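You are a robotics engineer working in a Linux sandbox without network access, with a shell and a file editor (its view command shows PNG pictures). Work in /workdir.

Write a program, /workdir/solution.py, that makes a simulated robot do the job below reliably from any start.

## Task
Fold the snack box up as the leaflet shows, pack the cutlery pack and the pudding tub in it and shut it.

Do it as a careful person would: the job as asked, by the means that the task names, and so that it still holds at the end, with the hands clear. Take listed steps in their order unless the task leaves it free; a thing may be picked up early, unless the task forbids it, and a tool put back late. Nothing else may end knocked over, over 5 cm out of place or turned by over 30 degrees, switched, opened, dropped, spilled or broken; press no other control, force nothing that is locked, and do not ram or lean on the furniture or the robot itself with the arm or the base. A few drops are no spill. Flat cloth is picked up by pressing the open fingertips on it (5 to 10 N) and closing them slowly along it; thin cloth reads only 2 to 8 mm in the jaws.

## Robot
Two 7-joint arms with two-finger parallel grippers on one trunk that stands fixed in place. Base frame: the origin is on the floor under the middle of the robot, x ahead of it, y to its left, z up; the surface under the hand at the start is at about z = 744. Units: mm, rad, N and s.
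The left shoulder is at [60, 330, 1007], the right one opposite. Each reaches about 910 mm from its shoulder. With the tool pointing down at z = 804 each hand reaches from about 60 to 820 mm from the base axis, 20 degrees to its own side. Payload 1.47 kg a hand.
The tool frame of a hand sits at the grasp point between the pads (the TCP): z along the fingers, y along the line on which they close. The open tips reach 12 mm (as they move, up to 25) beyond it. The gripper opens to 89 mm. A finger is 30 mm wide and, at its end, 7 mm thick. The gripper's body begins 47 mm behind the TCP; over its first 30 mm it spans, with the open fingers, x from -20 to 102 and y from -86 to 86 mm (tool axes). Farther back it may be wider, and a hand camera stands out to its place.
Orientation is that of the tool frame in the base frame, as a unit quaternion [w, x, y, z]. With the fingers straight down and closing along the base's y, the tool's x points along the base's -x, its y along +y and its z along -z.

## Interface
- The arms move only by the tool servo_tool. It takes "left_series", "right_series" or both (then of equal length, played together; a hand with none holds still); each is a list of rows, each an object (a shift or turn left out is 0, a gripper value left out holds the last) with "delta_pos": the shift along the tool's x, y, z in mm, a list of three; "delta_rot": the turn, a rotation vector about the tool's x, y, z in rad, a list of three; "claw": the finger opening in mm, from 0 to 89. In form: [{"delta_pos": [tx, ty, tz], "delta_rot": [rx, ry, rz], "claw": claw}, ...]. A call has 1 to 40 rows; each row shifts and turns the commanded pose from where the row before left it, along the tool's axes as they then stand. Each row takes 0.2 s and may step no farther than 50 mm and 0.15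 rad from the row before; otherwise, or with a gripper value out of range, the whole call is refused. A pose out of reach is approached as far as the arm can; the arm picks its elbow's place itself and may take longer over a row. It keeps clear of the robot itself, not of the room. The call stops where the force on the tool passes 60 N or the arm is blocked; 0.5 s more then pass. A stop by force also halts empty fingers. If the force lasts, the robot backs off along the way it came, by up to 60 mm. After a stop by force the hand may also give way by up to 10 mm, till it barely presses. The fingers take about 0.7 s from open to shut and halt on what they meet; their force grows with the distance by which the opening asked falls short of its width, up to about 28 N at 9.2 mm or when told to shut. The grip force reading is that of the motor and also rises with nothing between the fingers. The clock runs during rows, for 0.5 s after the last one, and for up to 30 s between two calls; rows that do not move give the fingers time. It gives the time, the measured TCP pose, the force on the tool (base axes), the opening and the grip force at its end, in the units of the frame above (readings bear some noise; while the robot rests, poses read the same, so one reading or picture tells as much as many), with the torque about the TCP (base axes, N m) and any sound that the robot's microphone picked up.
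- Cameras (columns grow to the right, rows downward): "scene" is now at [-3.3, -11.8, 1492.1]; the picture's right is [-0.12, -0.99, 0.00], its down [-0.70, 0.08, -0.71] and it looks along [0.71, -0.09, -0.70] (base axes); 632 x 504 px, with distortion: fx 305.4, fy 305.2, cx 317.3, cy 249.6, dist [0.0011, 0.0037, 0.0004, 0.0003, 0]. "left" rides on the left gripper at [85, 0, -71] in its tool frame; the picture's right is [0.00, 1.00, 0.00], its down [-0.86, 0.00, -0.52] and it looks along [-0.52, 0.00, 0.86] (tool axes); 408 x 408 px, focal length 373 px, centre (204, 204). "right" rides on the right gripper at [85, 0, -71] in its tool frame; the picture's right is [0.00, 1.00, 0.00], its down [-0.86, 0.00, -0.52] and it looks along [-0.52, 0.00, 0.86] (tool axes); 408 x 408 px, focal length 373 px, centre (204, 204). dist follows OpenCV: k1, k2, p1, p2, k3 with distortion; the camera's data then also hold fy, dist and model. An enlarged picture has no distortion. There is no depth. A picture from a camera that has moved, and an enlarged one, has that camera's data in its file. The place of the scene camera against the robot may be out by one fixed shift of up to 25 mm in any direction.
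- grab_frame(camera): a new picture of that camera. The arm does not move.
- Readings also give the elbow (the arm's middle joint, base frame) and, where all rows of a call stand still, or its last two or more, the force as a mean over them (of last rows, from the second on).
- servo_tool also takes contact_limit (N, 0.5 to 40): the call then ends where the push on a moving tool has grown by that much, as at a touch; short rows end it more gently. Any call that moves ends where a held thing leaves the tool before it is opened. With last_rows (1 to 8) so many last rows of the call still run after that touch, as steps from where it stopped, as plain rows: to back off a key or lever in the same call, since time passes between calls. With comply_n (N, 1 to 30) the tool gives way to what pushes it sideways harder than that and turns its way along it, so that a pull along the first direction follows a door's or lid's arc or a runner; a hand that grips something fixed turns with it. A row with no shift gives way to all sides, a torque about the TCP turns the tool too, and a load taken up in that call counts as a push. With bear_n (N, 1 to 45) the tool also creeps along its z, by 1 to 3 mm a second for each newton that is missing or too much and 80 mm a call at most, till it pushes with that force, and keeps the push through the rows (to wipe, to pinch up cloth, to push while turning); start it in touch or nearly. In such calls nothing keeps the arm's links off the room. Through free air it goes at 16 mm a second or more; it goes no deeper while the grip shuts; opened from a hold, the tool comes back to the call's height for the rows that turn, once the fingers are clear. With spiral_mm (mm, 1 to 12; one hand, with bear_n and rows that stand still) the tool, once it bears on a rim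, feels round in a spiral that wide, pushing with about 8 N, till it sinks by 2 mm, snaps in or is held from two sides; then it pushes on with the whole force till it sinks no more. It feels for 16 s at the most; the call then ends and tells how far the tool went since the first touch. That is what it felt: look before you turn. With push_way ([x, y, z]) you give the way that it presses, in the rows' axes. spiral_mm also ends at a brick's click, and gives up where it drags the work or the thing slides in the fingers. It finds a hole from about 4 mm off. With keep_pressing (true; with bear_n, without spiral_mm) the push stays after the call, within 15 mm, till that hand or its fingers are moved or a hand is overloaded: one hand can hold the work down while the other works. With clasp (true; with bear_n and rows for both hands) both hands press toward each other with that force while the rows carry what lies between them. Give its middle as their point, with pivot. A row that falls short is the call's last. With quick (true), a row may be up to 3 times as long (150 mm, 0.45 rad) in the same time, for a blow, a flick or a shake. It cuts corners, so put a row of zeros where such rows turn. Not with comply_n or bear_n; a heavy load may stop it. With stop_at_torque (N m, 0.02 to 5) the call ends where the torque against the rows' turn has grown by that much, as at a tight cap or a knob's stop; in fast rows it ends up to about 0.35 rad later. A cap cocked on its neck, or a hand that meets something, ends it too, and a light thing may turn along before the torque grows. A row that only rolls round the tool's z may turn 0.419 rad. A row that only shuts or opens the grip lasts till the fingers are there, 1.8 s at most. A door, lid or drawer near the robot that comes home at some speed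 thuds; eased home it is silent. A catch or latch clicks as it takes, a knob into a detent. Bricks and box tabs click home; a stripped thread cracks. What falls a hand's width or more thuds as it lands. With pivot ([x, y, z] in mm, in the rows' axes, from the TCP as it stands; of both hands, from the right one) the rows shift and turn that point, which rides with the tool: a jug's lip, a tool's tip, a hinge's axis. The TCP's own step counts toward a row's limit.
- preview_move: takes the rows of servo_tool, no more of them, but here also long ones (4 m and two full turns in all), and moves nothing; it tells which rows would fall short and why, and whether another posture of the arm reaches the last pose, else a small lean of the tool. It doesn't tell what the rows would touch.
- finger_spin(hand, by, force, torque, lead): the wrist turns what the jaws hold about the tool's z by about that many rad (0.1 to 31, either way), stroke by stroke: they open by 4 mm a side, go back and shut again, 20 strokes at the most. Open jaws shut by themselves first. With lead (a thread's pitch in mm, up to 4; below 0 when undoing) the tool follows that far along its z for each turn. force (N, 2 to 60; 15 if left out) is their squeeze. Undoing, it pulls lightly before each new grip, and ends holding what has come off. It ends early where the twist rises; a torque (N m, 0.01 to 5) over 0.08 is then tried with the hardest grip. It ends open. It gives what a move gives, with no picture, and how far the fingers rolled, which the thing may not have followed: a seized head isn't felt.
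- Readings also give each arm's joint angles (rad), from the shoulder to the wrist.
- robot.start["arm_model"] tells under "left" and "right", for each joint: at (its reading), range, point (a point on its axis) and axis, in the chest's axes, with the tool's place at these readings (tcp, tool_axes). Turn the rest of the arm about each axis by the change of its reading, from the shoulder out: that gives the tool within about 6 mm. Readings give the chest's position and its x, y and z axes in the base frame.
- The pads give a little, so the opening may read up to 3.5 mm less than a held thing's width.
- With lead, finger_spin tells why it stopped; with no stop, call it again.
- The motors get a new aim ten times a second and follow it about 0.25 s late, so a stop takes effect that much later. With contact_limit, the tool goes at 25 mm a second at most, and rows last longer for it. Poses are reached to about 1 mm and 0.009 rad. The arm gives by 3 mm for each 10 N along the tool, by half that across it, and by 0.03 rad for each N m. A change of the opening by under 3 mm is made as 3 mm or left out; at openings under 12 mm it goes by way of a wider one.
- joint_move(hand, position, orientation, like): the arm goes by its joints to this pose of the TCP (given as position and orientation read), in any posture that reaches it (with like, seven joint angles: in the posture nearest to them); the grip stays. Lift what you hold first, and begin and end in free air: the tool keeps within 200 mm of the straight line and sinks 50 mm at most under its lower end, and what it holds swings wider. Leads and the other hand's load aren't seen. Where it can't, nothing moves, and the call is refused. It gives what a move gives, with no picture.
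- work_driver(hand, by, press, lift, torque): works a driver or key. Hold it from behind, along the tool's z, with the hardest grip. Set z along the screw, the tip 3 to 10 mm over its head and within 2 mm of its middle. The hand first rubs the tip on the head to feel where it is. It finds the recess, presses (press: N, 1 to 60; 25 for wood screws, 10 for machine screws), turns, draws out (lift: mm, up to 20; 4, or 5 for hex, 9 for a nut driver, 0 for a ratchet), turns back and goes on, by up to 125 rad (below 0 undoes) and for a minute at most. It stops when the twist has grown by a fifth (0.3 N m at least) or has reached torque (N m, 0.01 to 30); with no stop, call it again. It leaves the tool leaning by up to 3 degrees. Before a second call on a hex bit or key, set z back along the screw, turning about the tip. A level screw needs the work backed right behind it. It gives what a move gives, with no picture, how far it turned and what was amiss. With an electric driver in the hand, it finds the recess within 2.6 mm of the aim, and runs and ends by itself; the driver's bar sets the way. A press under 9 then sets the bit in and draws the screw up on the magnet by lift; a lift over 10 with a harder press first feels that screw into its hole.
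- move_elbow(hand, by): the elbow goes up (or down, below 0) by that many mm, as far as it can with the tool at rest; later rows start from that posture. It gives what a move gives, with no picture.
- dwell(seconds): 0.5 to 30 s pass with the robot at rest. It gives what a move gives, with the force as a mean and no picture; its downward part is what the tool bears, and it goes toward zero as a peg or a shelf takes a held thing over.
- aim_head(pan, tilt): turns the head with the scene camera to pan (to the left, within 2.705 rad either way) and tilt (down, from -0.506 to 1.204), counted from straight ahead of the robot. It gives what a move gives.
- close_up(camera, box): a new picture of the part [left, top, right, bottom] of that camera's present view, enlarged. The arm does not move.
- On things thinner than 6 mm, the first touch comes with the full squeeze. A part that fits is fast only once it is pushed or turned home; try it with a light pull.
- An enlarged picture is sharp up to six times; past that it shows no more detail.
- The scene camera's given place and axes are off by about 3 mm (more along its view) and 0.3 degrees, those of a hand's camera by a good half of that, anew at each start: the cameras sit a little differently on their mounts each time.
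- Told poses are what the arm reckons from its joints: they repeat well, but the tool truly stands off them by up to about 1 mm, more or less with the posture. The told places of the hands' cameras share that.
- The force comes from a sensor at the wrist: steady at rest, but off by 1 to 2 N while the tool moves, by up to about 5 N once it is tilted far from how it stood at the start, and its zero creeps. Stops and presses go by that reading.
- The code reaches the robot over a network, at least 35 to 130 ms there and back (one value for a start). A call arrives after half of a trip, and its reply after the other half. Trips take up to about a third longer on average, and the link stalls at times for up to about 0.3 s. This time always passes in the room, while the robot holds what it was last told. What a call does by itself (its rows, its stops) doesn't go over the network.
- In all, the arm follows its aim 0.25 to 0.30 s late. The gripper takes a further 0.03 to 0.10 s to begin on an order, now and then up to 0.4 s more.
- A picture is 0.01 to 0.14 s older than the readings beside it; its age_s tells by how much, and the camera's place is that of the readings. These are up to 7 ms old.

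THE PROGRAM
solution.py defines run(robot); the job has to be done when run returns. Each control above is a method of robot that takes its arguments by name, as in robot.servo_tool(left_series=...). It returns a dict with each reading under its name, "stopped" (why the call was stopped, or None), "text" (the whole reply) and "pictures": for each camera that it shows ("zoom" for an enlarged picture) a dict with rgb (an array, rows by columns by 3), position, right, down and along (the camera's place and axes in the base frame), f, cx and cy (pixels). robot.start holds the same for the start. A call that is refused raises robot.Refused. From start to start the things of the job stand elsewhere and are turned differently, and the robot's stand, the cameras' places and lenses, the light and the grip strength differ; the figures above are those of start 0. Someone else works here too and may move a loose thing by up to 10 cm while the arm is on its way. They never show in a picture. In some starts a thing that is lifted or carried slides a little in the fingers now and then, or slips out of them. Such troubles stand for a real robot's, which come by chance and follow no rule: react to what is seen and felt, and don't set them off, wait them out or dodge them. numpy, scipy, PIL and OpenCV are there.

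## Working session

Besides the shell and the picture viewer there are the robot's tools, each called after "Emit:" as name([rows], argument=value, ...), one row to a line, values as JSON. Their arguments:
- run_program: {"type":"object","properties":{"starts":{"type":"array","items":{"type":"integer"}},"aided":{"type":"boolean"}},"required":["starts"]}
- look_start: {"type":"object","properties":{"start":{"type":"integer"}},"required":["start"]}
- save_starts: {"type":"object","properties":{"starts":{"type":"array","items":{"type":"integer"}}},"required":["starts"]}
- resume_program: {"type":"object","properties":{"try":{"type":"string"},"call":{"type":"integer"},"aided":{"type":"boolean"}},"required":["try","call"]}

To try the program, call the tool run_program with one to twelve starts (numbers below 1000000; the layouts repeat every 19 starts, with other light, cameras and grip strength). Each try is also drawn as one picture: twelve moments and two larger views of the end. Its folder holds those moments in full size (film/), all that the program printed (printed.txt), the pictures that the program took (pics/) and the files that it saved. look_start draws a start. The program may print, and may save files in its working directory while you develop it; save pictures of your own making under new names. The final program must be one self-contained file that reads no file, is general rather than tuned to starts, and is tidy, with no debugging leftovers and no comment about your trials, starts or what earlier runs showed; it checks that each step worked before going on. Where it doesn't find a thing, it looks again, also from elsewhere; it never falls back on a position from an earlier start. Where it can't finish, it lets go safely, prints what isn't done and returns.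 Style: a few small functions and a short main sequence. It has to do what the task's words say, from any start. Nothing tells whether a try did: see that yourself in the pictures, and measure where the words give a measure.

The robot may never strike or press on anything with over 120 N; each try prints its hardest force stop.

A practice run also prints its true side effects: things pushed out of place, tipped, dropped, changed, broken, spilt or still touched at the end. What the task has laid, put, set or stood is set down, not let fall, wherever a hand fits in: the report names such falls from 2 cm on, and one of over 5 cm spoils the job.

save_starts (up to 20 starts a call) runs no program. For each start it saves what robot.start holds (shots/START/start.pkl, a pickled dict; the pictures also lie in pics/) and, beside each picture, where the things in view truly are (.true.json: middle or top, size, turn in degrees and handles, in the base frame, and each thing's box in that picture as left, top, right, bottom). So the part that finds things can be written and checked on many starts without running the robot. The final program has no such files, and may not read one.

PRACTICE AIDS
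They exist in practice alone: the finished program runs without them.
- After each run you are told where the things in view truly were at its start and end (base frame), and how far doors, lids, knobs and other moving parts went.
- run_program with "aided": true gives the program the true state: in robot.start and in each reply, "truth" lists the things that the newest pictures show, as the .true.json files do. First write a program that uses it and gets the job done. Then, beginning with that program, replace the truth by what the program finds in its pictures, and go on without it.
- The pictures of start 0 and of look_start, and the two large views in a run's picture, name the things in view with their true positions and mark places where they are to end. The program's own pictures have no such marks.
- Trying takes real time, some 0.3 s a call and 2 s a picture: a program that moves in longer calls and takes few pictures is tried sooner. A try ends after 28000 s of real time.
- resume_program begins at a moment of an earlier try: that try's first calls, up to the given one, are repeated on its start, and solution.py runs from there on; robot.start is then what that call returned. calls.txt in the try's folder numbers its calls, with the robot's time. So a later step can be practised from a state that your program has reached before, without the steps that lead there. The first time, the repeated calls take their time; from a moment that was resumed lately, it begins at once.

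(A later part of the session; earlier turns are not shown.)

View /workdir/m.png

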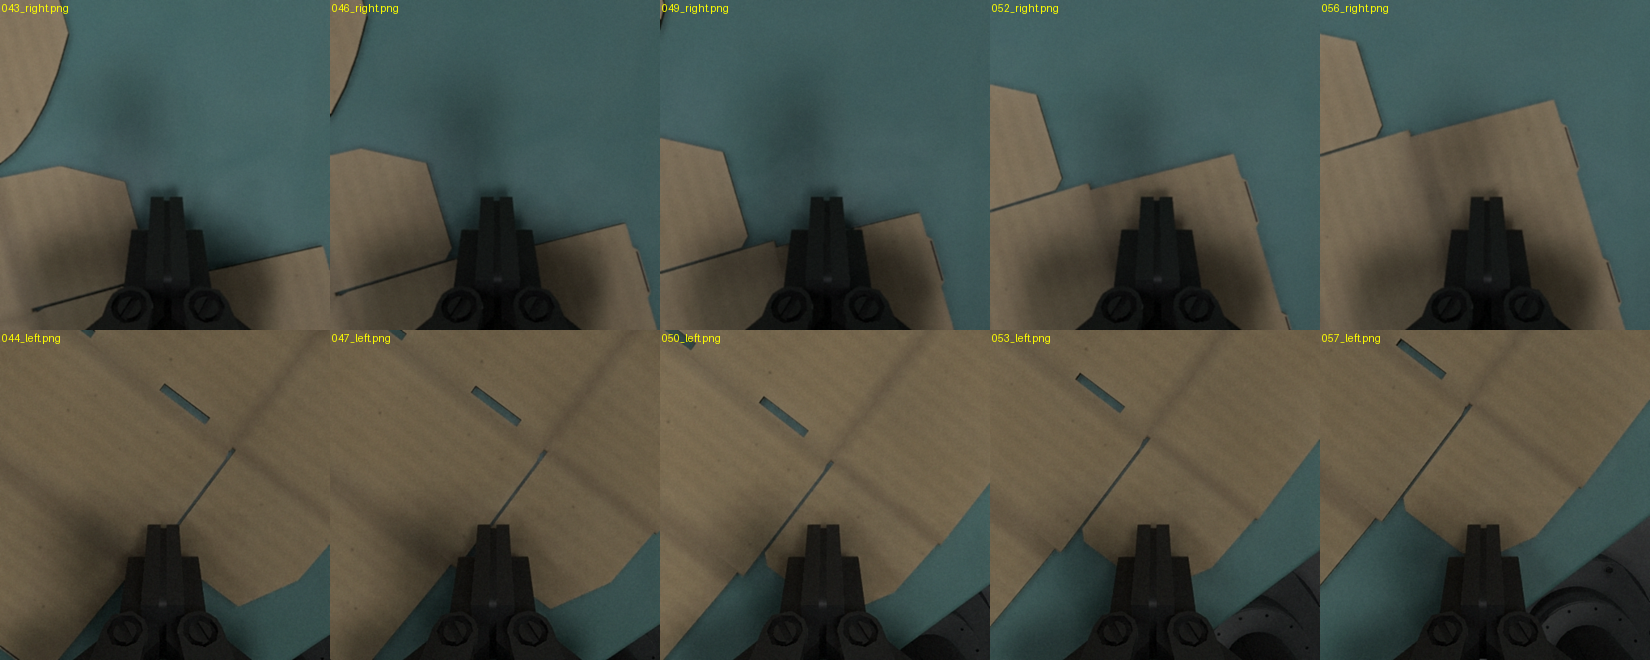

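```bash
cd /workdir && ls && wc -l src/*.py && cat src/a_geometry.py src/c_rig.py
```

```text
att.py
build.sh
col.py
crit.txt
dev.py
dev_survey.py
extra.py
fake.py
fitc.py
fmap.pkl
fmap.py
goals.txt
kin.py
l.sh
lay.pkl
lay.py
ld.py
lg.sh
lib0.py
lib1.py
lib1_good.py
lib1_old.py
log.txt
m.png
m0.png
m1.png
main.py
mk.sh
mont.py
need.py
pics
pr.sh
rect.py
routes.pkl
runs
shots
solution.py
src
start0
sub.py
t1.py
t2.py
t3.py
t4.py
t5.py
t6.py
t7.py
t8.py
top.py
  161 src/a_geometry.py
  148 src/b_vision.py
  159 src/c_rig.py
   87 src/d_eyes.py
  164 src/e_placing.py
  185 src/f_tray.py
   98 src/g_packing.py
   74 src/h_lid.py
   48 src/i_main.py
 1124 total
"""Folds the snack box, packs the cutlery pack and the pudding tub, and shuts the lid.

Lengths are in mm and angles in degrees. The box frame has its origin on the table under the
middle of the base panel, u to the right, v toward the lid and z up. Hand poses are written for
the right hand (side +1) and are mirrored in u for the left hand (side -1).
"""
import itertools
import math
import re
from collections import namedtuple
from contextlib import suppress

import cv2
import numpy as np
from scipy.ndimage import map_coordinates
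from scipy.spatial.transform import Rotation

RIGHT, LEFT = 1, -1
SIDES = (RIGHT, LEFT)
NAME = {RIGHT: "right", LEFT: "left"}
X, Y, Z = np.eye(3)


class Setback(Exception):
    """A step did not work out; it may be tried again."""


def require(condition, complaint):
    if not condition:
        raise Setback(complaint)


# ---------------------------------------------------------------- geometry

Pose = namedtuple("Pose", "p R claw")


def vec(*values):
    return np.array(values, float)


def unit(v):
    return v / np.linalg.norm(v)


def sin(angle):
    return math.sin(math.radians(angle))


def cos(angle):
    return math.cos(math.radians(angle))


def bearing(v):
    return math.degrees(math.atan2(v[1], v[0]))


def wrap(angle, period=360):
    return (angle + period / 2) % period - period / 2


def rot(axis, angle):
    return cv2.Rodrigues(axis * math.radians(angle))[0]


def turn_between(a, b):
    return Rotation.from_matrix(a.T @ b).as_rotvec()


def upright(camera):
    """Tool axes with the fingers straight down and the hand camera on that bearing."""
    return rot(Z, camera) * vec(1, -1, -1)


def tip_at(point, out=0, front=0, camera=180, claw=0, spot=(0, 0)):
    """The pose that puts a spot (tool x, y) of the fingertips at a point, the hand leaning out and to the front."""
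    R = rot(X, front) @ rot(Y, out) @ upright(camera)
    length = math.sqrt(55 ** 2 - (claw / 2 - 9) ** 2) - 29.8
    return Pose(vec(*point) - R @ vec(*spot, length), R, claw)


def turned(pose, pivot, axis, angle):
    Q, pivot = rot(axis, angle), vec(*pivot)
    return Pose(pivot + Q @ (pose.p - pivot), Q @ pose.R, pose.claw)


def shifted(pose, u=0, v=0, z=0, claw=None):
    return Pose(pose.p + vec(u, v, z), pose.R, pose.claw if claw is None else claw)


def drawn_back(pose, distance, claw=None):
    return shifted(pose, *(-distance * pose.R[:, 2]), claw=claw)


# ---------------------------------------------------------------- the blank

Panel = namedtuple("Panel", "parent hinge axis outline")
CREASE, SIDE_CREASE, EAR_CREASE = 58.5, 100.85, 98.5
WALL, LID, CARD = 62.2, 114.3, 1.5


def make_panels():
    """The panels of the flat blank, parents first, keyed by name or by (name, side).

    The base and the back wall each turn up from the table about the crease between them.
    """
    def flat(points):
        return np.array([(u, v, CARD / 2) for u, v in points])

    def middle(parent, v, half):
        return Panel(parent, vec(0, v, CARD / 2), np.sign(v) * X, flat(half + [(-a, b) for a, b in half[::-1]]))

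    panels = {
        "base": middle(None, CREASE, [(SIDE_CREASE, -CREASE), (SIDE_CREASE, CREASE)])._replace(axis=-X),
        "front": middle("base", -CREASE, [(98.5, -CREASE), (98.5, -120.3)]),
        "back": middle(None, CREASE, [(98.5, CREASE), (98.5, 120.7)]),
        "lid": middle("back", 120.7, [(93, 120.7), (93, 235)]),
        "flap": middle("lid", 235, [(88.5, 235), (88.5, 276), (81, 288), (70, 292.3)]),
    }
    ear = [(EAR_CREASE, 120.3), (130, 116.5), (153, 103.5), (153, 63), (EAR_CREASE, 61)]
    for side in SIDES:
        for name, parent, outline in (
                ("front ear", "front", [(u, -v) for u, v in ear]),
                ("back ear", "back", ear),
                ("outer", "base", [(SIDE_CREASE, -59), (162.9, -59), (162.9, 59), (SIDE_CREASE, 59)]),
                ("top", ("outer", side), [(162.9, -56.5), (167.7, -56.5), (167.7, 56.5), (162.9, 56.5)]),
                ("inner", ("top", side), [(167.7, -56.5), (229, -53.5), (229, 53.5), (167.7, 56.5)]),
                ("wing", "lid", [(93, 123), (108.5, 125.5), (120.5, 134), (146.7, 171.5), (146.7, 211.5), (93, 231)])):
            points = flat([(side * u, v) for u, v in outline])
            panels[name, side] = Panel(parent, points[0], -side * Y, points)
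    return panels


PANELS = make_panels()
PLACE = ("x", "y", "yaw")


def flat_blank(x, y, z, yaw):
    """A state of the box: its place on the table, its apparent size and the angle of every crease."""
    return {"x": x, "y": y, "z": z, "yaw": yaw, "size": 1.0, **dict.fromkeys(PANELS, 0.0)}


def place_of(box):
    return vec(box["x"], box["y"], wrap(box["yaw"] + 90) - 90)


def box_frame(box):
    return vec(box["x"], box["y"], box["z"]), rot(Z, box["yaw"])


def outlines(box):
    """The outline of every panel in the base frame."""
    origin, R = box_frame(box)
    frames, result = {None: (origin, R * box["size"])}, {}
    for key, panel in PANELS.items():
        origin, R = frames[panel.parent]
        Q = R @ rot(panel.axis, max(box[key], 0))
        frames[key] = origin + (R - Q) @ panel.hinge, Q
        result[key] = frames[key][0] + panel.outline @ Q.T
    return result


# ---------------------------------------------------------------- moving

SHOULDER = {side: vec(60, -330 * side, 1007) for side in SIDES}
WRIST = 225
PARK = tip_at((290, -40, 200), out=15, camera=90, claw=30)


def lean_and_roll(R, side):
    """Splits tool axes into a lean and a camera bearing that never crosses the wrist's end stop."""
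    axis = np.cross(-Z, R[:, 2])
    size = np.linalg.norm(axis)
    lean = axis * math.degrees(math.atan2(size, -R[2, 2])) / max(size, 1e-9)
    return vec(*lean[:2], 35 * side + wrap(bearing(rot(lean, -1) @ R[:, 0]) - 35 * side))


def between(side, start, goal, step, turn):
    """Evenly spaced poses from start to goal, at most step mm and turn degrees apart."""
    a, b = lean_and_roll(start.R, side), lean_and_roll(goal.R, side)
    swing = np.linalg.norm((b - a)[:2]) + abs(b[2] - a[2])
    count = math.ceil(max(np.linalg.norm(goal.p - start.p) / step, swing / turn, 1))
    for share in np.arange(1, count + 1) / count:
        *lean, roll = a + (b - a) * share
        yield Pose(start.p + (goal.p - start.p) * share, rot(vec(*lean, 0), 1) @ upright(roll), goal.claw)


def servo_row(start, goal):
    return {"delta_pos": (start.R.T @ (goal.p - start.p)).tolist(),
            "delta_rot": turn_between(start.R, goal.R).tolist(), "claw": float(goal.claw)}


class Arms:
    """Both arms. Poses and forces are given in the box frame, mirrored for the left hand."""

    def __init__(self, robot, frame):
        self.robot, self.frame, self.readings, self.clicks = robot, frame, robot.start, 0
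        self.aim = {side: self.measured(side) for side in SIDES}

    def call(self, tool, **arguments):
        self.readings = getattr(self.robot, tool)(**arguments)
        self.clicks += str(self.readings.get("heard")).count("click")
        return self.readings["stopped"]

    def reading(self, side, name):
        return self.readings[f"{NAME[side]}_{name}"]

    def measured(self, side):
        R = Rotation.from_quat(np.roll(self.reading(side, "orientation"), -1)).as_matrix()
        return Pose(vec(*self.reading(side, "position")), R, np.clip(self.reading(side, "gripper_width"), 0, 89))

    def to_base(self, side, pose):
        axes = self.frame[1] * vec(side, 1, 1)
        return Pose(self.frame[0] + axes @ pose.p, axes @ pose.R * vec(1, side, 1), pose.claw)

    def to_box(self, side, pose):
        axes = (self.frame[1] * vec(side, 1, 1)).T
        return Pose(axes @ (pose.p - self.frame[0]), axes @ pose.R * vec(1, side, 1), pose.claw)

    def pose(self, side):
        return self.to_box(side, self.measured(side))

    def force(self, side):
        return vec(*self.reading(side, "wrist_force")) @ self.frame[1] * vec(side, 1, 1)

    def upper_arm(self, side):
        """Points that enclose the arm from the shoulder to the elbow."""
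        corners = vec(*itertools.product((-100, 100), repeat=3))
        return np.vstack([SHOULDER[side] + corners, self.reading(side, "elbow") + corners])

    def play(self, series, **options):
        """Plays equally long lists of base-frame poses; tells whether a touch ended them."""
        while all(series.values()):
            rows = {f"{NAME[side]}_series": list(map(servo_row, [self.aim[side], *poses], poses[:40]))
                    for side, poses in series.items()}
            stopped = self.call("servo_tool", **rows, **options)
            if stopped:
                self.aim = {side: self.measured(side) for side in SIDES}
                return stopped
            self.aim.update({side: poses[:40][-1] for side, poses in series.items()})
            series = {side: poses[40:] for side, poses in series.items()}
        for side in series:
            if np.linalg.norm(self.measured(side).p - self.aim[side].p) > 25:
                self.aim[side] = self.measured(side)
                return f"the {NAME[side]} hand fell short"
        return None

    def waypoints(self, side, goals, step, turn):
        return [pose for a, b in zip([self.aim[side], *goals], goals) for pose in between(side, a, b, step, turn)]

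    def move(self, side, *path, step=40, turn=8):
        """Moves one hand through the poses, and goes on after card has sprung off its fingers."""
        goals = [self.to_base(side, pose) for pose in path]
        for _ in range(3):
            goals = self.waypoints(side, goals, step, turn)
            stopped = self.play({side: goals})
            if not stopped:
                return
            if "left the tool" not in stopped:
                break
            goals = goals[int(re.search(r"\d+|$", stopped).group() or 1) - 1:]
        raise Setback(stopped)

    def approach(self, side, *path):
        """Moves through free air and takes out the error that is left at the end."""
        self.move(side, *path, path[-1])
        self.aim[side] = self.measured(side)

    def grip(self, side, claw):
        self.play({side: [self.aim[side]._replace(claw=claw)]})
        return self.reading(side, "gripper_width")

    def wait(self, seconds):
        self.call("dwell", seconds=seconds)

    def park(self, side, *path, at=PARK):
        """Leaves by the path for a place beside the box and takes an elbow-up posture there."""
        self.move(side, *path, at)
        self.take_posture(side, at)

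    def take_posture(self, side, pose):
        goal = self.to_base(side, pose)
        ahead = bearing(drawn_back(goal, WRIST).p - SHOULDER[side])
        like = np.radians([side * ahead, 10, 0, 120, 0, 50, side * (ahead - lean_and_roll(goal.R, side)[2])])
        stopped = self.call("joint_move", hand=NAME[side], position=goal.p.tolist(), like=like.tolist(),
                            orientation=np.roll(Rotation.from_matrix(goal.R).as_quat(), 1).tolist())
        self.aim[side] = self.measured(side)
        require(not stopped, stopped)

    def feel_way(self, side, *path, step=4):
        """Moves slowly through the poses; tells whether the hand met something on the way."""
        return self.play({side: self.waypoints(side, [self.to_base(side, pose) for pose in path], step, 2)}, contact_limit=5)

    def press(self, side, pose, force, done=lambda: False):
        """Lowers the fingertips onto a pose until they bear straight down with about that force."""
        self.approach(side, shifted(pose, u=15, z=60), shifted(pose, z=14))
        zero, offset = self.force(side), vec(0, 0, 3)
        while self.pose(side).p[2] > pose.p[2] - 8 and offset[2] > -35:
            self.move(side, shifted(pose, *offset), step=4)
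            error = self.force(side) - zero - force * Z
            if error[2] > -0.15 * force or done():
                return
            offset += np.clip(0.5 * error, -4, 4)
        raise Setback("there was nothing to press on")

    def lift_off(self, side):
        self.move(side, shifted(self.pose(side), z=12, claw=0), step=6)
        self.park(side, shifted(self.pose(side), u=30, z=100, claw=0))

    def let_go(self):
        """Frees both hands from whatever they touch and parks them, as far as the arms can."""
        self.aim = {side: self.measured(side) for side in SIDES}
        for side in SIDES:
            with suppress(Setback, self.robot.Refused):
                self.grip(side, min(self.aim[side].claw + 14, 89))
                self.move(side, drawn_back(self.pose(side), 70), step=10)
        for side in SIDES:
            with suppress(Setback, self.robot.Refused):
                self.park(side, shifted(self.pose(side), z=max(0, PARK.p[2] - self.pose(side).p[2])))
```

```bash
cd /workdir && cat src/e_placing.py src/i_main.py; cat extra.py; cat build.sh att.py l.sh
```

```text
# ---------------------------------------------------------------- laying the blank out

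AHEAD = box_frame(flat_blank(400, -165, ROUGH_TABLE_Z, -90))
ASIDE = tip_at((395, -200, 255), out=5, front=-20, camera=90, claw=30)
RIM = np.vstack([np.linspace(a, b, 6) for panel in PANELS.values()
                 for a, b in zip(panel.outline, np.roll(panel.outline, 1, 0))])
NOTCHES = [vec((162.5, v), (-162.5, -v)) for v in (68, -68)]


def survey(arms, eyes):
    for side in SIDES:
        arms.take_posture(side, ASIDE)
    for pan in (-0.25, -0.7, 0.2):
        arms.call("aim_head", pan=pan, tilt=0.9)
        if eyes.survey(ROUGH_TABLE_Z):
            return
    raise Setback("the blank is not in view")


def spots(points, places):
    """Points of the box frame for each of many places (x, y, yaw), as complex numbers."""
    return places[:, :2] @ [[1], [1j]] + np.exp(1j * np.radians(places[:, 2:])) * (points[:, :2] @ [1, 1j])


def sample(eyes, plan, points, places):
    """The least value of a map of the table under the points, for each place."""
    cells = (spots(points, places + place_of(eyes.bias)) - complex(*GRID[0, 0])) / CELL
    return map_coordinates(plan, [cells.real, cells.imag], order=1, mode="nearest").min(1)


def excess(value):
    return np.maximum(value, 0)


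def clash(eyes, places, margin=35):
    """A penalty for lying close to other things or too far over the table's edge."""
    room, depth = sample(eyes, eyes.room, RIM, places), sample(eyes, eyes.depth, PANELS["base"].outline, places)
    return 3 * excess(8 - room) + excess(margin - room) ** 2 / 60 + 3 * excess(10 - depth)


def strain(poses, places):
    """A penalty for wrists that would be too far from their shoulders or too near the robot."""
    cost = 0
    for side, pose in poses:
        wrist = drawn_back(pose, WRIST).p * vec(side, 1, 1)
        way = spots(wrist[None], places)[:, 0] - complex(*SHOULDER[side][:2])
        reach = np.hypot(np.abs(way), ROUGH_TABLE_Z + wrist[2] - SHOULDER[side][2])
        cost += (excess(reach - 685) ** 2 + excess(215 - np.abs(way)) ** 2 + excess(145 - way.real) ** 2) / 60
    return cost


def at_edge(eyes, places):
    """The cost of places for raising the front wall, which has to jut out over the table's edge."""
    poses = (LEFT, at_front_wall(0, 70, 8, 22)), (RIGHT, BASE_HOLD)
    jut = -sample(eyes, eyes.depth, vec((-70, -120)), places)
    return (0.02 * np.abs(places[:, 1] + 170) + 0.2 * np.abs(places[:, 2] + 98) + (jut - 28) ** 2 / 6
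            + strain(poses, places) + clash(eyes, places))


def in_reach(eyes, places):
    """The cost of places for all the other folds."""
    poses = [(LEFT, BACK_HOLD), (RIGHT, behind_lid(9)), (RIGHT, behind_lid(80)),
             *itertools.product(SIDES, (PIN, front_grip(8), at_side_wall(50, 48)))]
    depth = sample(eyes, eyes.depth, vec((-100, -CREASE), (100, -CREASE), (-204, 30)), places)
    return (0.03 * np.linalg.norm(places[:, :2] - (510, -170), axis=1) + 0.3 * np.abs(places[:, 2] + 98)
            + excess(60 - depth) ** 2 / 60 + strain(poses, places) + clash(eyes, places))


def route(eyes, start, goal):
    """Places from start to goal, bent away from other things like an elastic band."""
    places = np.linspace(start, goal, 1 + math.ceil(np.abs((goal - start) / (25, 25, 7)).max()))
    swerves = vec(*itertools.product(range(-20, 21, 2), range(-20, 21, 2), [0]))
    for _, k in itertools.product(range(15), range(1, len(places) - 1)):
        options = (places[k - 1] + places[k + 1]) / 2 + swerves
        places[k] = options[(clash(eyes, options, 70) + (swerves ** 2).sum(1) / 25).argmin()]
    return places


def lean_to_reach(distance):
    return math.degrees(math.asin(np.clip((distance - 695) / 235, 0, 0.7)))


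def fingertip_track(side, track, z):
    """Base-frame poses of the closed fingers along a track on the table, leaning toward the shoulder."""
    def pose(point):
        way = SHOULDER[side] - point
        lean = max(30, lean_to_reach(np.linalg.norm(way[:2])))
        return turned(tip_at(point, lean, spot=(-15, 0)), point, Z, bearing(way))

    return [pose(vec(point.real, point.imag, z)) for point in track]


def feel_table(arms, eyes):
    arms.frame, track = AHEAD, spots(vec((0, 0)), place_of(eyes.box)[None])[0]
    pose = arms.to_box(RIGHT, *fingertip_track(RIGHT, track, eyes.box["z"] + CARD))
    arms.approach(RIGHT, shifted(pose, z=130), shifted(pose, z=26))
    require(arms.feel_way(RIGHT, shifted(pose, z=-28), step=1.5), "the table was not felt")
    z = eyes.box["z"] + arms.pose(RIGHT).p[2] - pose.p[2]
    arms.park(RIGHT, shifted(pose, z=100), at=ASIDE)
    require(eyes.survey(z), "the blank is no longer in view")
    calibrate(arms, eyes)


def choose_notches(eyes, places):
    """Two opposite notches in the blank's rim that both hands can follow through the places."""
    def cost(side, notch):
        reach, depth = np.abs(spots(notch, places) - complex(*SHOULDER[side][:2])), sample(eyes, eyes.depth, notch, places)
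        return (excess(reach.max() - 760) + excess(400 - reach.min()) + 10 * excess(15 - depth[0])
                + 3 * excess(10 - depth.min()) + 3 * excess(50 - sample(eyes, eyes.room, notch, places).min()))

    return min(NOTCHES, key=lambda pair: sum(map(cost, SIDES, pair[:, None]))
               + excess(150 - np.diff(spots(pair, places)).imag.min()))


def drag(arms, eyes, places):
    """Slides the blank through the places, caged between two fingertips that bear on the table."""
    arms.frame, series = AHEAD, {}
    for side, track in zip(SIDES, spots(choose_notches(eyes, places), places).T):
        track[-1] += 6 * np.exp(1j * np.angle(track[-1] - track[-2]))
        poses = fingertip_track(side, np.linspace(track[:-1], track[1:], 4).T.ravel(), eyes.box["z"])
        first = arms.to_box(side, poses[0])
        arms.take_posture(side, shifted(first, z=140))
        arms.press(side, first, 5)
        series[side] = [shifted(pose, z=arms.aim[side].p[2] - poses[0].p[2]) for pose in poses]
    stopped = arms.play(series)
    require(not stopped, stopped)
    arms.play({side: [shifted(series[side][-1], z=z) for z in (6, 15, 50, 95, 140)] for side in SIDES})
    for side in SIDES:
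        arms.take_posture(side, ASIDE)


def slide_blank(arms, eyes, slide, cost):
    places = vec(*itertools.product(range(280, 641, 5), range(-460, 21, 15), range(-120, -69, 5)))
    costs = cost(eyes, places)
    goal = places[costs.argmin()]
    for _ in range(5):
        here = place_of(eyes.look())
        if cost(eyes, here[None])[0] < costs.min() + 8 or (np.abs(goal - here) < (4, 6, 2)).all():
            break
        slide(arms, eyes, route(eyes, here, goal))
        eyes.box.update(zip(PLACE, goal))
    else:
        raise Setback("the blank does not follow the fingers")
    calibrate(arms, eyes)
    arms.frame = box_frame(eyes.box)
    for side in SIDES:
        arms.park(side)


def calibrate(arms, eyes):
    """Measures the scene camera's error against a hand camera, whose own error cancels between opposite views."""
    arms.frame, fits = box_frame({**eyes.box, "yaw": -90}), []
    for camera in (180, 0):
        arms.approach(RIGHT, tip_at((115 * cos(camera), 30, 250), camera=camera, claw=89))
        fits.append(eyes.fit(eyes.box, *eyes.hand_evidence(RIGHT)))
    arms.frame = AHEAD
    arms.park(RIGHT, at=ASIDE)
    require(np.abs(place_of(fits[0]) - place_of(fits[1])).max() < 15, "the blank moved while it was measured")
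    seen = eyes.fit(eyes.biased(eyes.box, 1), *eyes.scene_evidence(), size=0.03)
    seen.update(zip("xyz", eyes.scene.position + (box_frame(seen)[0] - eyes.scene.position) / seen["size"]))
    eyes.box.update({key: (fits[0][key] + fits[1][key]) / 2 for key in PLACE})
    eyes.bias = {key: seen[key] - eyes.box[key] for key in eyes.bias}


# ---------------------------------------------------------------- the job

STEPS = (
    ("find the blank", survey),
    ("find the table's height", feel_table),
    ("slide the blank to the table's edge", slide_blank, drag, at_edge),
    ("raise the front wall", fold_front_wall),
    ("slide the blank within easy reach", slide_blank, tow, in_reach),
    ("break the back crease", start_back_wall),
    ("raise the back wall", fold_back_wall),
    ("turn the left ears in", raise_side, LEFT),
    ("turn the right ears in", raise_side, RIGHT),
    ("lock the right wall", roll_side, RIGHT),
    ("lock the left wall", roll_side, LEFT),
    ("pack the cutlery pack", pack, PACK),
    ("make room for the tub", make_room),
    ("pack the pudding tub", pack, TUB),
    ("fold the tuck flap", fold_flap),
    ("fold the right wing", fold_wing, RIGHT),
    ("fold the left wing", fold_wing, LEFT),
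    ("shut the lid", shut_lid),
)


def attempt(arms, eyes, name, step, *details):
    """Tries a step up to three times, letting go and looking again after each setback."""
    for earlier in range(3):
        try:
            if earlier and eyes.box:
                eyes.look()
            step(arms, eyes, *details)
            return True
        except (Setback, arms.robot.Refused) as setback:
            print(f"Trying to {name}: {setback}.")
            arms.let_go()
    return False


def run(robot):
    arms = Arms(robot, AHEAD)
    eyes = Eyes(robot, arms)
    for index, step in enumerate(STEPS):
        if not attempt(arms, eyes, *step):
            print("Not done:", ", ".join(name for name, *_ in STEPS[index:]))
            return
    print("The snack box is folded, packed and shut.")
def attempt(arms, eyes, name, step, *details):
    try: globals()[step.__name__](arms, eyes, *details); return True
    except Setback as s: print(s)
_play=Arms.play
def play(s,series,**k):
    if len(series)==2 and len(series[1])>6:
        for i,j in ((0,1),(1,2),(2,4),(4,7),(7,10)):
            _play(s,{h:p[i:j] for h,p in series.items()}); peek(str(i)+str([np.round(s.pose(h).p,1) for h in SIDES]))
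            for h in SIDES: CUR[1].picture(NAME[h])
        raise Setback('x')
    return _play(s,series,**k)
Arms.play=play
# usage: build.sh UNTIL [RUN STEP]   (extra.py appended if present)
cat src/[a-y]_*.py dev.py > solution.py
echo "UNTIL = ${1:-99}" >> solution.py
if [ -n "$2" ]; then echo "RESUME = '$(cat runs/$2/state$3.txt)'" >> solution.py; grep "\[$3\]" runs/$2/log.txt; fi
[ -f extra.py ] && cat extra.py >> solution.py
python3 -m pyflakes solution.py 2>/dev/null | grep undefined; python3 -c "import solution"
def attempt(arms, eyes, name, step, *details):
    try: globals()[step.__name__](arms, eyes, *details); return True
    except Setback as s: print(s)
sh lg.sh $1 | grep -v -e bias -e 'find the' -e 'held thing' -e 'click, click' | sed -E 's/ [LR][fb]e=(0\/-[0-9]|90\/9[0-9])//g; s/; the comm.*//; s/^(#[0-9]+) t=[0-9]+ (\[[0-9]+\]).*/\1\2/; s/ z-?[0-9.]+ / /' | awk '/^#[0-9]+\[/{printf "%s",$0; next}{print}'
```

```bash
cd /workdir && cat src/b_vision.py src/d_eyes.py
```

```text
# ---------------------------------------------------------------- seeing

CELL = 5
GRID = np.stack(np.mgrid[0:1100:CELL, -1000:700:CELL], -1).astype(float)


def filled(shape, point_sets):
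    mask = np.zeros(shape, np.uint8)
    for points in point_sets:
        cv2.fillConvexPoly(mask, cv2.convexHull(np.round(points * 16).astype(np.int32)), 1, shift=4)
    return mask


def floor_plan(solids, corner=GRID[0, 0], shape=GRID.shape[:2]):
    return filled(shape, ((points[:, :2] - corner)[:, ::-1] / CELL for points in solids))


class View:
    """A picture with its camera."""

    def __init__(self, picture):
        self.rgb = cv2.GaussianBlur(np.asarray(picture["rgb"], np.float32), (0, 0), 1)
        self.position = vec(*picture["position"])
        self.axes = vec(picture["right"], picture["down"], picture["along"])
        self.focal, self.centre = picture["f"], vec(picture["cx"], picture["cy"]) - 0.5

    def project(self, points):
        local = (points - self.position) @ self.axes.T
        return local[..., :2] / np.maximum(local[..., 2:], 20) * self.focal + self.centre

    def on_level(self, pixels, z):
        rays = (pixels - self.centre) / self.focal @ self.axes[:2] + self.axes[2]
        return self.position + rays * (z - self.position[2]) / rays[..., 2:]

    def from_above(self, image, z, grid=GRID):
        pixels = self.project(np.dstack([grid, np.full(grid.shape[:2], z)]))
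        return cv2.remap(image, pixels.astype(np.float32), None, cv2.INTER_LINEAR)

    def cover(self, solids):
        return filled(self.rgb.shape[:2], map(self.project, solids))


class Palette:
    """How white things, the table and the card look to one camera, learnt from a picture of the flat blank."""

    def __init__(self, view, region):
        pixels = view.rgb[region]
        level = np.percentile(pixels.sum(1), 75) / 3
        self.white, self.floor = np.ones(3), 0.04 * level
        tints = self.tint(pixels[pixels.sum(1) > level])
        self.tints = vec((0, 0), (-0.35, -0.12), (0.15, -0.3))
        for _ in range(8):
            kind = ((tints[:, None] - self.tints) ** 2).sum(2).argmin(1)
            for k in np.unique(kind):
                self.tints[k] = np.median(tints[kind == k], 0)
        self.white = np.exp(np.insert(self.tints[0], 1, 0))
        self.tints -= self.tints[0].copy()

    def tint(self, rgb):
        log = np.log(rgb / self.white + self.floor)
        return log[..., ::2] - log[..., 1:2]

    def evidence(self, view):
        """+1 on card, -1 on the table and about 0 on anything grey, such as the arms."""
        distance = ((self.tint(view.rgb)[..., None, :] - self.tints) ** 2).sum(-1)
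        weight = np.exp((distance.min(-1, keepdims=True) - distance) / 0.02)
        return (weight @ vec(-0.05, -1, 1) / weight.sum(-1)).astype(np.float32)


def climb(score, state, steps, halvings=7):
    """Maximises a score by trying each entry of the state up and down, in ever smaller steps."""
    best = score(state)
    for level in range(halvings):
        for _ in range(8):
            before = best
            for key, sign in itertools.product(steps, (1, -1)):
                trial = {**state, key: state[key] + sign * steps[key] / 2 ** level}
                value = score(trial)
                if value > best:
                    state, best = trial, value
            if best == before:
                break
    return state


def overlap(box, view, evidence):
    mask = view.cover(outlines(box).values())
    return cv2.mean(evidence, mask)[0] * cv2.countNonZero(mask)


def find_blank(view, evidence, z):
    """Searches the whole table for the flat blank."""
    plan, found = view.from_above(evidence, z), []
    for yaw in range(-270, 90, 6):
        stencil = floor_plan(outlines(flat_blank(0, 0, 0, yaw)).values(), -70 * CELL, (141, 141))
        match = cv2.filter2D(plan, -1, stencil.astype(np.float32), borderType=cv2.BORDER_CONSTANT)
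        found.append((match.max(), *GRID.reshape(-1, 2)[match.argmax()], yaw))
    _, x, y, yaw = max(found)
    return flat_blank(x, y, z, yaw)



def opened(mask, size):
    return cv2.morphologyEx(mask.astype(np.uint8), cv2.MORPH_OPEN, np.ones((size, size), np.uint8))


def blobs(mask, least):
    count, labels, stats, _ = cv2.connectedComponentsWithStats(mask.astype(np.uint8))
    return [labels == k for k in range(1, count) if stats[k, cv2.CC_STAT_AREA] >= least]


def table_outline(view, evidence, z):
    parts = blobs(opened(evidence < -0.55, 5), 1500)
    require(parts, "the table is not in view")
    points = view.on_level(np.argwhere(np.any(parts, 0))[:, ::-1], z)[:, :2].astype(np.float32)
    return np.insert(cv2.boxPoints(cv2.minAreaRect(points)), 2, z, 1)


def signed_distance(mask):
    """For each cell of GRID, how far it lies inside the mask."""
    inside, outside = (cv2.distanceTransform(part, cv2.DIST_L2, 5) for part in (mask, 1 - mask))
    return CELL * np.clip(np.where(mask, inside - 0.5, 0.5 - outside), -100, 100)


def blue_lettering(view, palette, kernel):
    paper = palette.tint(cv2.morphologyEx(view.rgb, cv2.MORPH_CLOSE, kernel))
    red, blue = np.moveaxis(palette.tint(view.rgb) - paper, -1, 0)
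    return opened((blue > 0.09) & (blue - red > 0.16) & (np.abs(paper).max(-1) < 0.27), 2)


def orange_lid(view, palette, kernel):
    return opened(palette.tint(view.rgb)[..., 0] > palette.tints[2, 0] + 0.27, 3)


def find_mark(view, palette, thing, z):
    """The middle and the bearing of the mark on top of a thing, or None."""
    def square(size):
        return np.ones((1 + 2 * int(size / 2 * view.focal / (view.position[2] - z)),) * 2, np.uint8)

    mask, best = thing.mark(view, palette, square(9)), (9, None)
    for blob in blobs(cv2.dilate(mask, square(thing.mark_gaps)), 100):
        points = view.on_level(np.argwhere(blob * mask)[:, ::-1], z)[:, :2]
        middle, size, angle = cv2.minAreaRect(points.astype(np.float32))
        misfit = np.abs(np.sort(size) - thing.mark_size).max()
        if misfit < best[0]:
            best = misfit, (vec(*middle, z), angle + 90 * (size[0] < size[1]))
    return best[1]


ROUGH_TABLE_Z = 744
WORKSPACE = vec(*((x, y, ROUGH_TABLE_Z) for x, y in ((400, -700), (850, -700), (850, 200), (400, 200))))


class Eyes:
    """Keeps track of the table, and of the place and the creases of the box."""

    def __init__(self, robot, arms):
        self.robot, self.arms = robot, arms
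        self.box, self.bias, self.loose = None, dict.fromkeys((*PLACE, "z"), 0), []

    def picture(self, camera):
        return View(self.robot.grab_frame(camera=camera)["pictures"][camera])

    def close_up(self, points):
        pixels, size = self.scene.project(points), vec(*self.scene.rgb.shape[1::-1])
        corners = [*np.clip(pixels.min(0) - 12, 0, size - 40), *np.clip(pixels.max(0) + 12, 40, size)]
        return View(self.robot.close_up(camera="scene", box=list(map(int, corners)))["pictures"]["zoom"])

    def survey(self, z):
        """Finds the flat blank and maps the table; tells whether the blank was in plain view."""
        view = self.scene = self.picture("scene")
        self.palette = Palette(view, view.cover([WORKSPACE]) > 0)
        evidence = self.palette.evidence(view)
        table = table_outline(view, evidence, z)
        in_table = view.cover([table])
        self.box = self.fit(find_blank(view, evidence * in_table, z), view, evidence * in_table)
        blank = view.cover(outlines(self.box).values())
        clutter = (evidence > 0.3) & ~cv2.dilate(blank, None, iterations=3)
        self.backdrop = cv2.erode(in_table & ~clutter, None, iterations=2)
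        taken = in_table & (evidence > -0.5) & ~blank & ~view.cover(map(self.arms.upper_arm, SIDES))
        self.depth = signed_distance(floor_plan([table]))
        self.room = -signed_distance(opened(view.from_above(taken, z), 5))
        return cv2.mean(evidence, blank)[0] > 0.6

    def fit(self, box, view, evidence, creases=(), **steps):
        smooth = cv2.GaussianBlur(evidence, (0, 0), 2)

        def score(state):
            return overlap(state, view, smooth)

        for crease in creases:
            box = max(({**box, crease: angle} for angle in range(0, 111, 10)), key=score)
        return climb(score, box, {"x": 16, "y": 16, "yaw": 6, **steps, **dict.fromkeys(self.loose, 12)})

    def scene_evidence(self):
        flat = {**self.box, **dict.fromkeys(PANELS, 0)}
        view = self.close_up(np.vstack([*outlines(flat).values(), *outlines(self.box).values()]))
        pixels = np.dstack(np.indices(view.rgb.shape[:2])[::-1])
        backdrop = self.scene.from_above(self.backdrop, 0, view.on_level(pixels, 0)[..., :2])
        return view, self.palette.evidence(view) * backdrop

    def hand_evidence(self, side):
        view = self.picture(NAME[side])
        card = view.rgb[view.cover(outlines(self.box).values()) > 0]
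        view.rgb /= np.exp(np.insert(np.median(self.palette.tint(card), 0) - self.palette.tints[2], 1, 0))
        return view, self.palette.evidence(view)

    def biased(self, box, sign):
        return {key: value + sign * self.bias.get(key, 0) for key, value in box.items()}

    def glance(self, *creases):
        return self.biased(self.fit(self.biased(self.box, 1), *self.scene_evidence(), creases), -1)

    def look(self, *creases):
        """Measures the box anew with the scene camera, searching widely for the creases just folded."""
        self.loose += [crease for crease in creases if crease not in self.loose]
        for _ in range(3):
            before, self.box = self.box, self.glance(*creases)
            if np.abs(place_of(self.box) - place_of(before)).max() < 30:
                break
        self.arms.frame = box_frame(self.box)
        return self.box

    def settle(self, angle, *creases):
        """Notes creases whose angle is known, so that they are no longer fitted."""
        self.box.update(dict.fromkeys(creases, angle))
        self.loose = [crease for crease in self.loose if crease not in creases]

    def spot(self, thing, around, reach, height):
        """Looks for a thing whose top is that high over the table in one part of the scene."""
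        shift = vec(self.bias["x"], self.bias["y"], self.bias["z"])
        view = self.close_up(around + shift + reach * vec(X, Y, -X, -Y))
        found = find_mark(view, self.palette, thing, self.box["z"] + height + shift[2])
        return found and (found[0] - shift, found[1])
```

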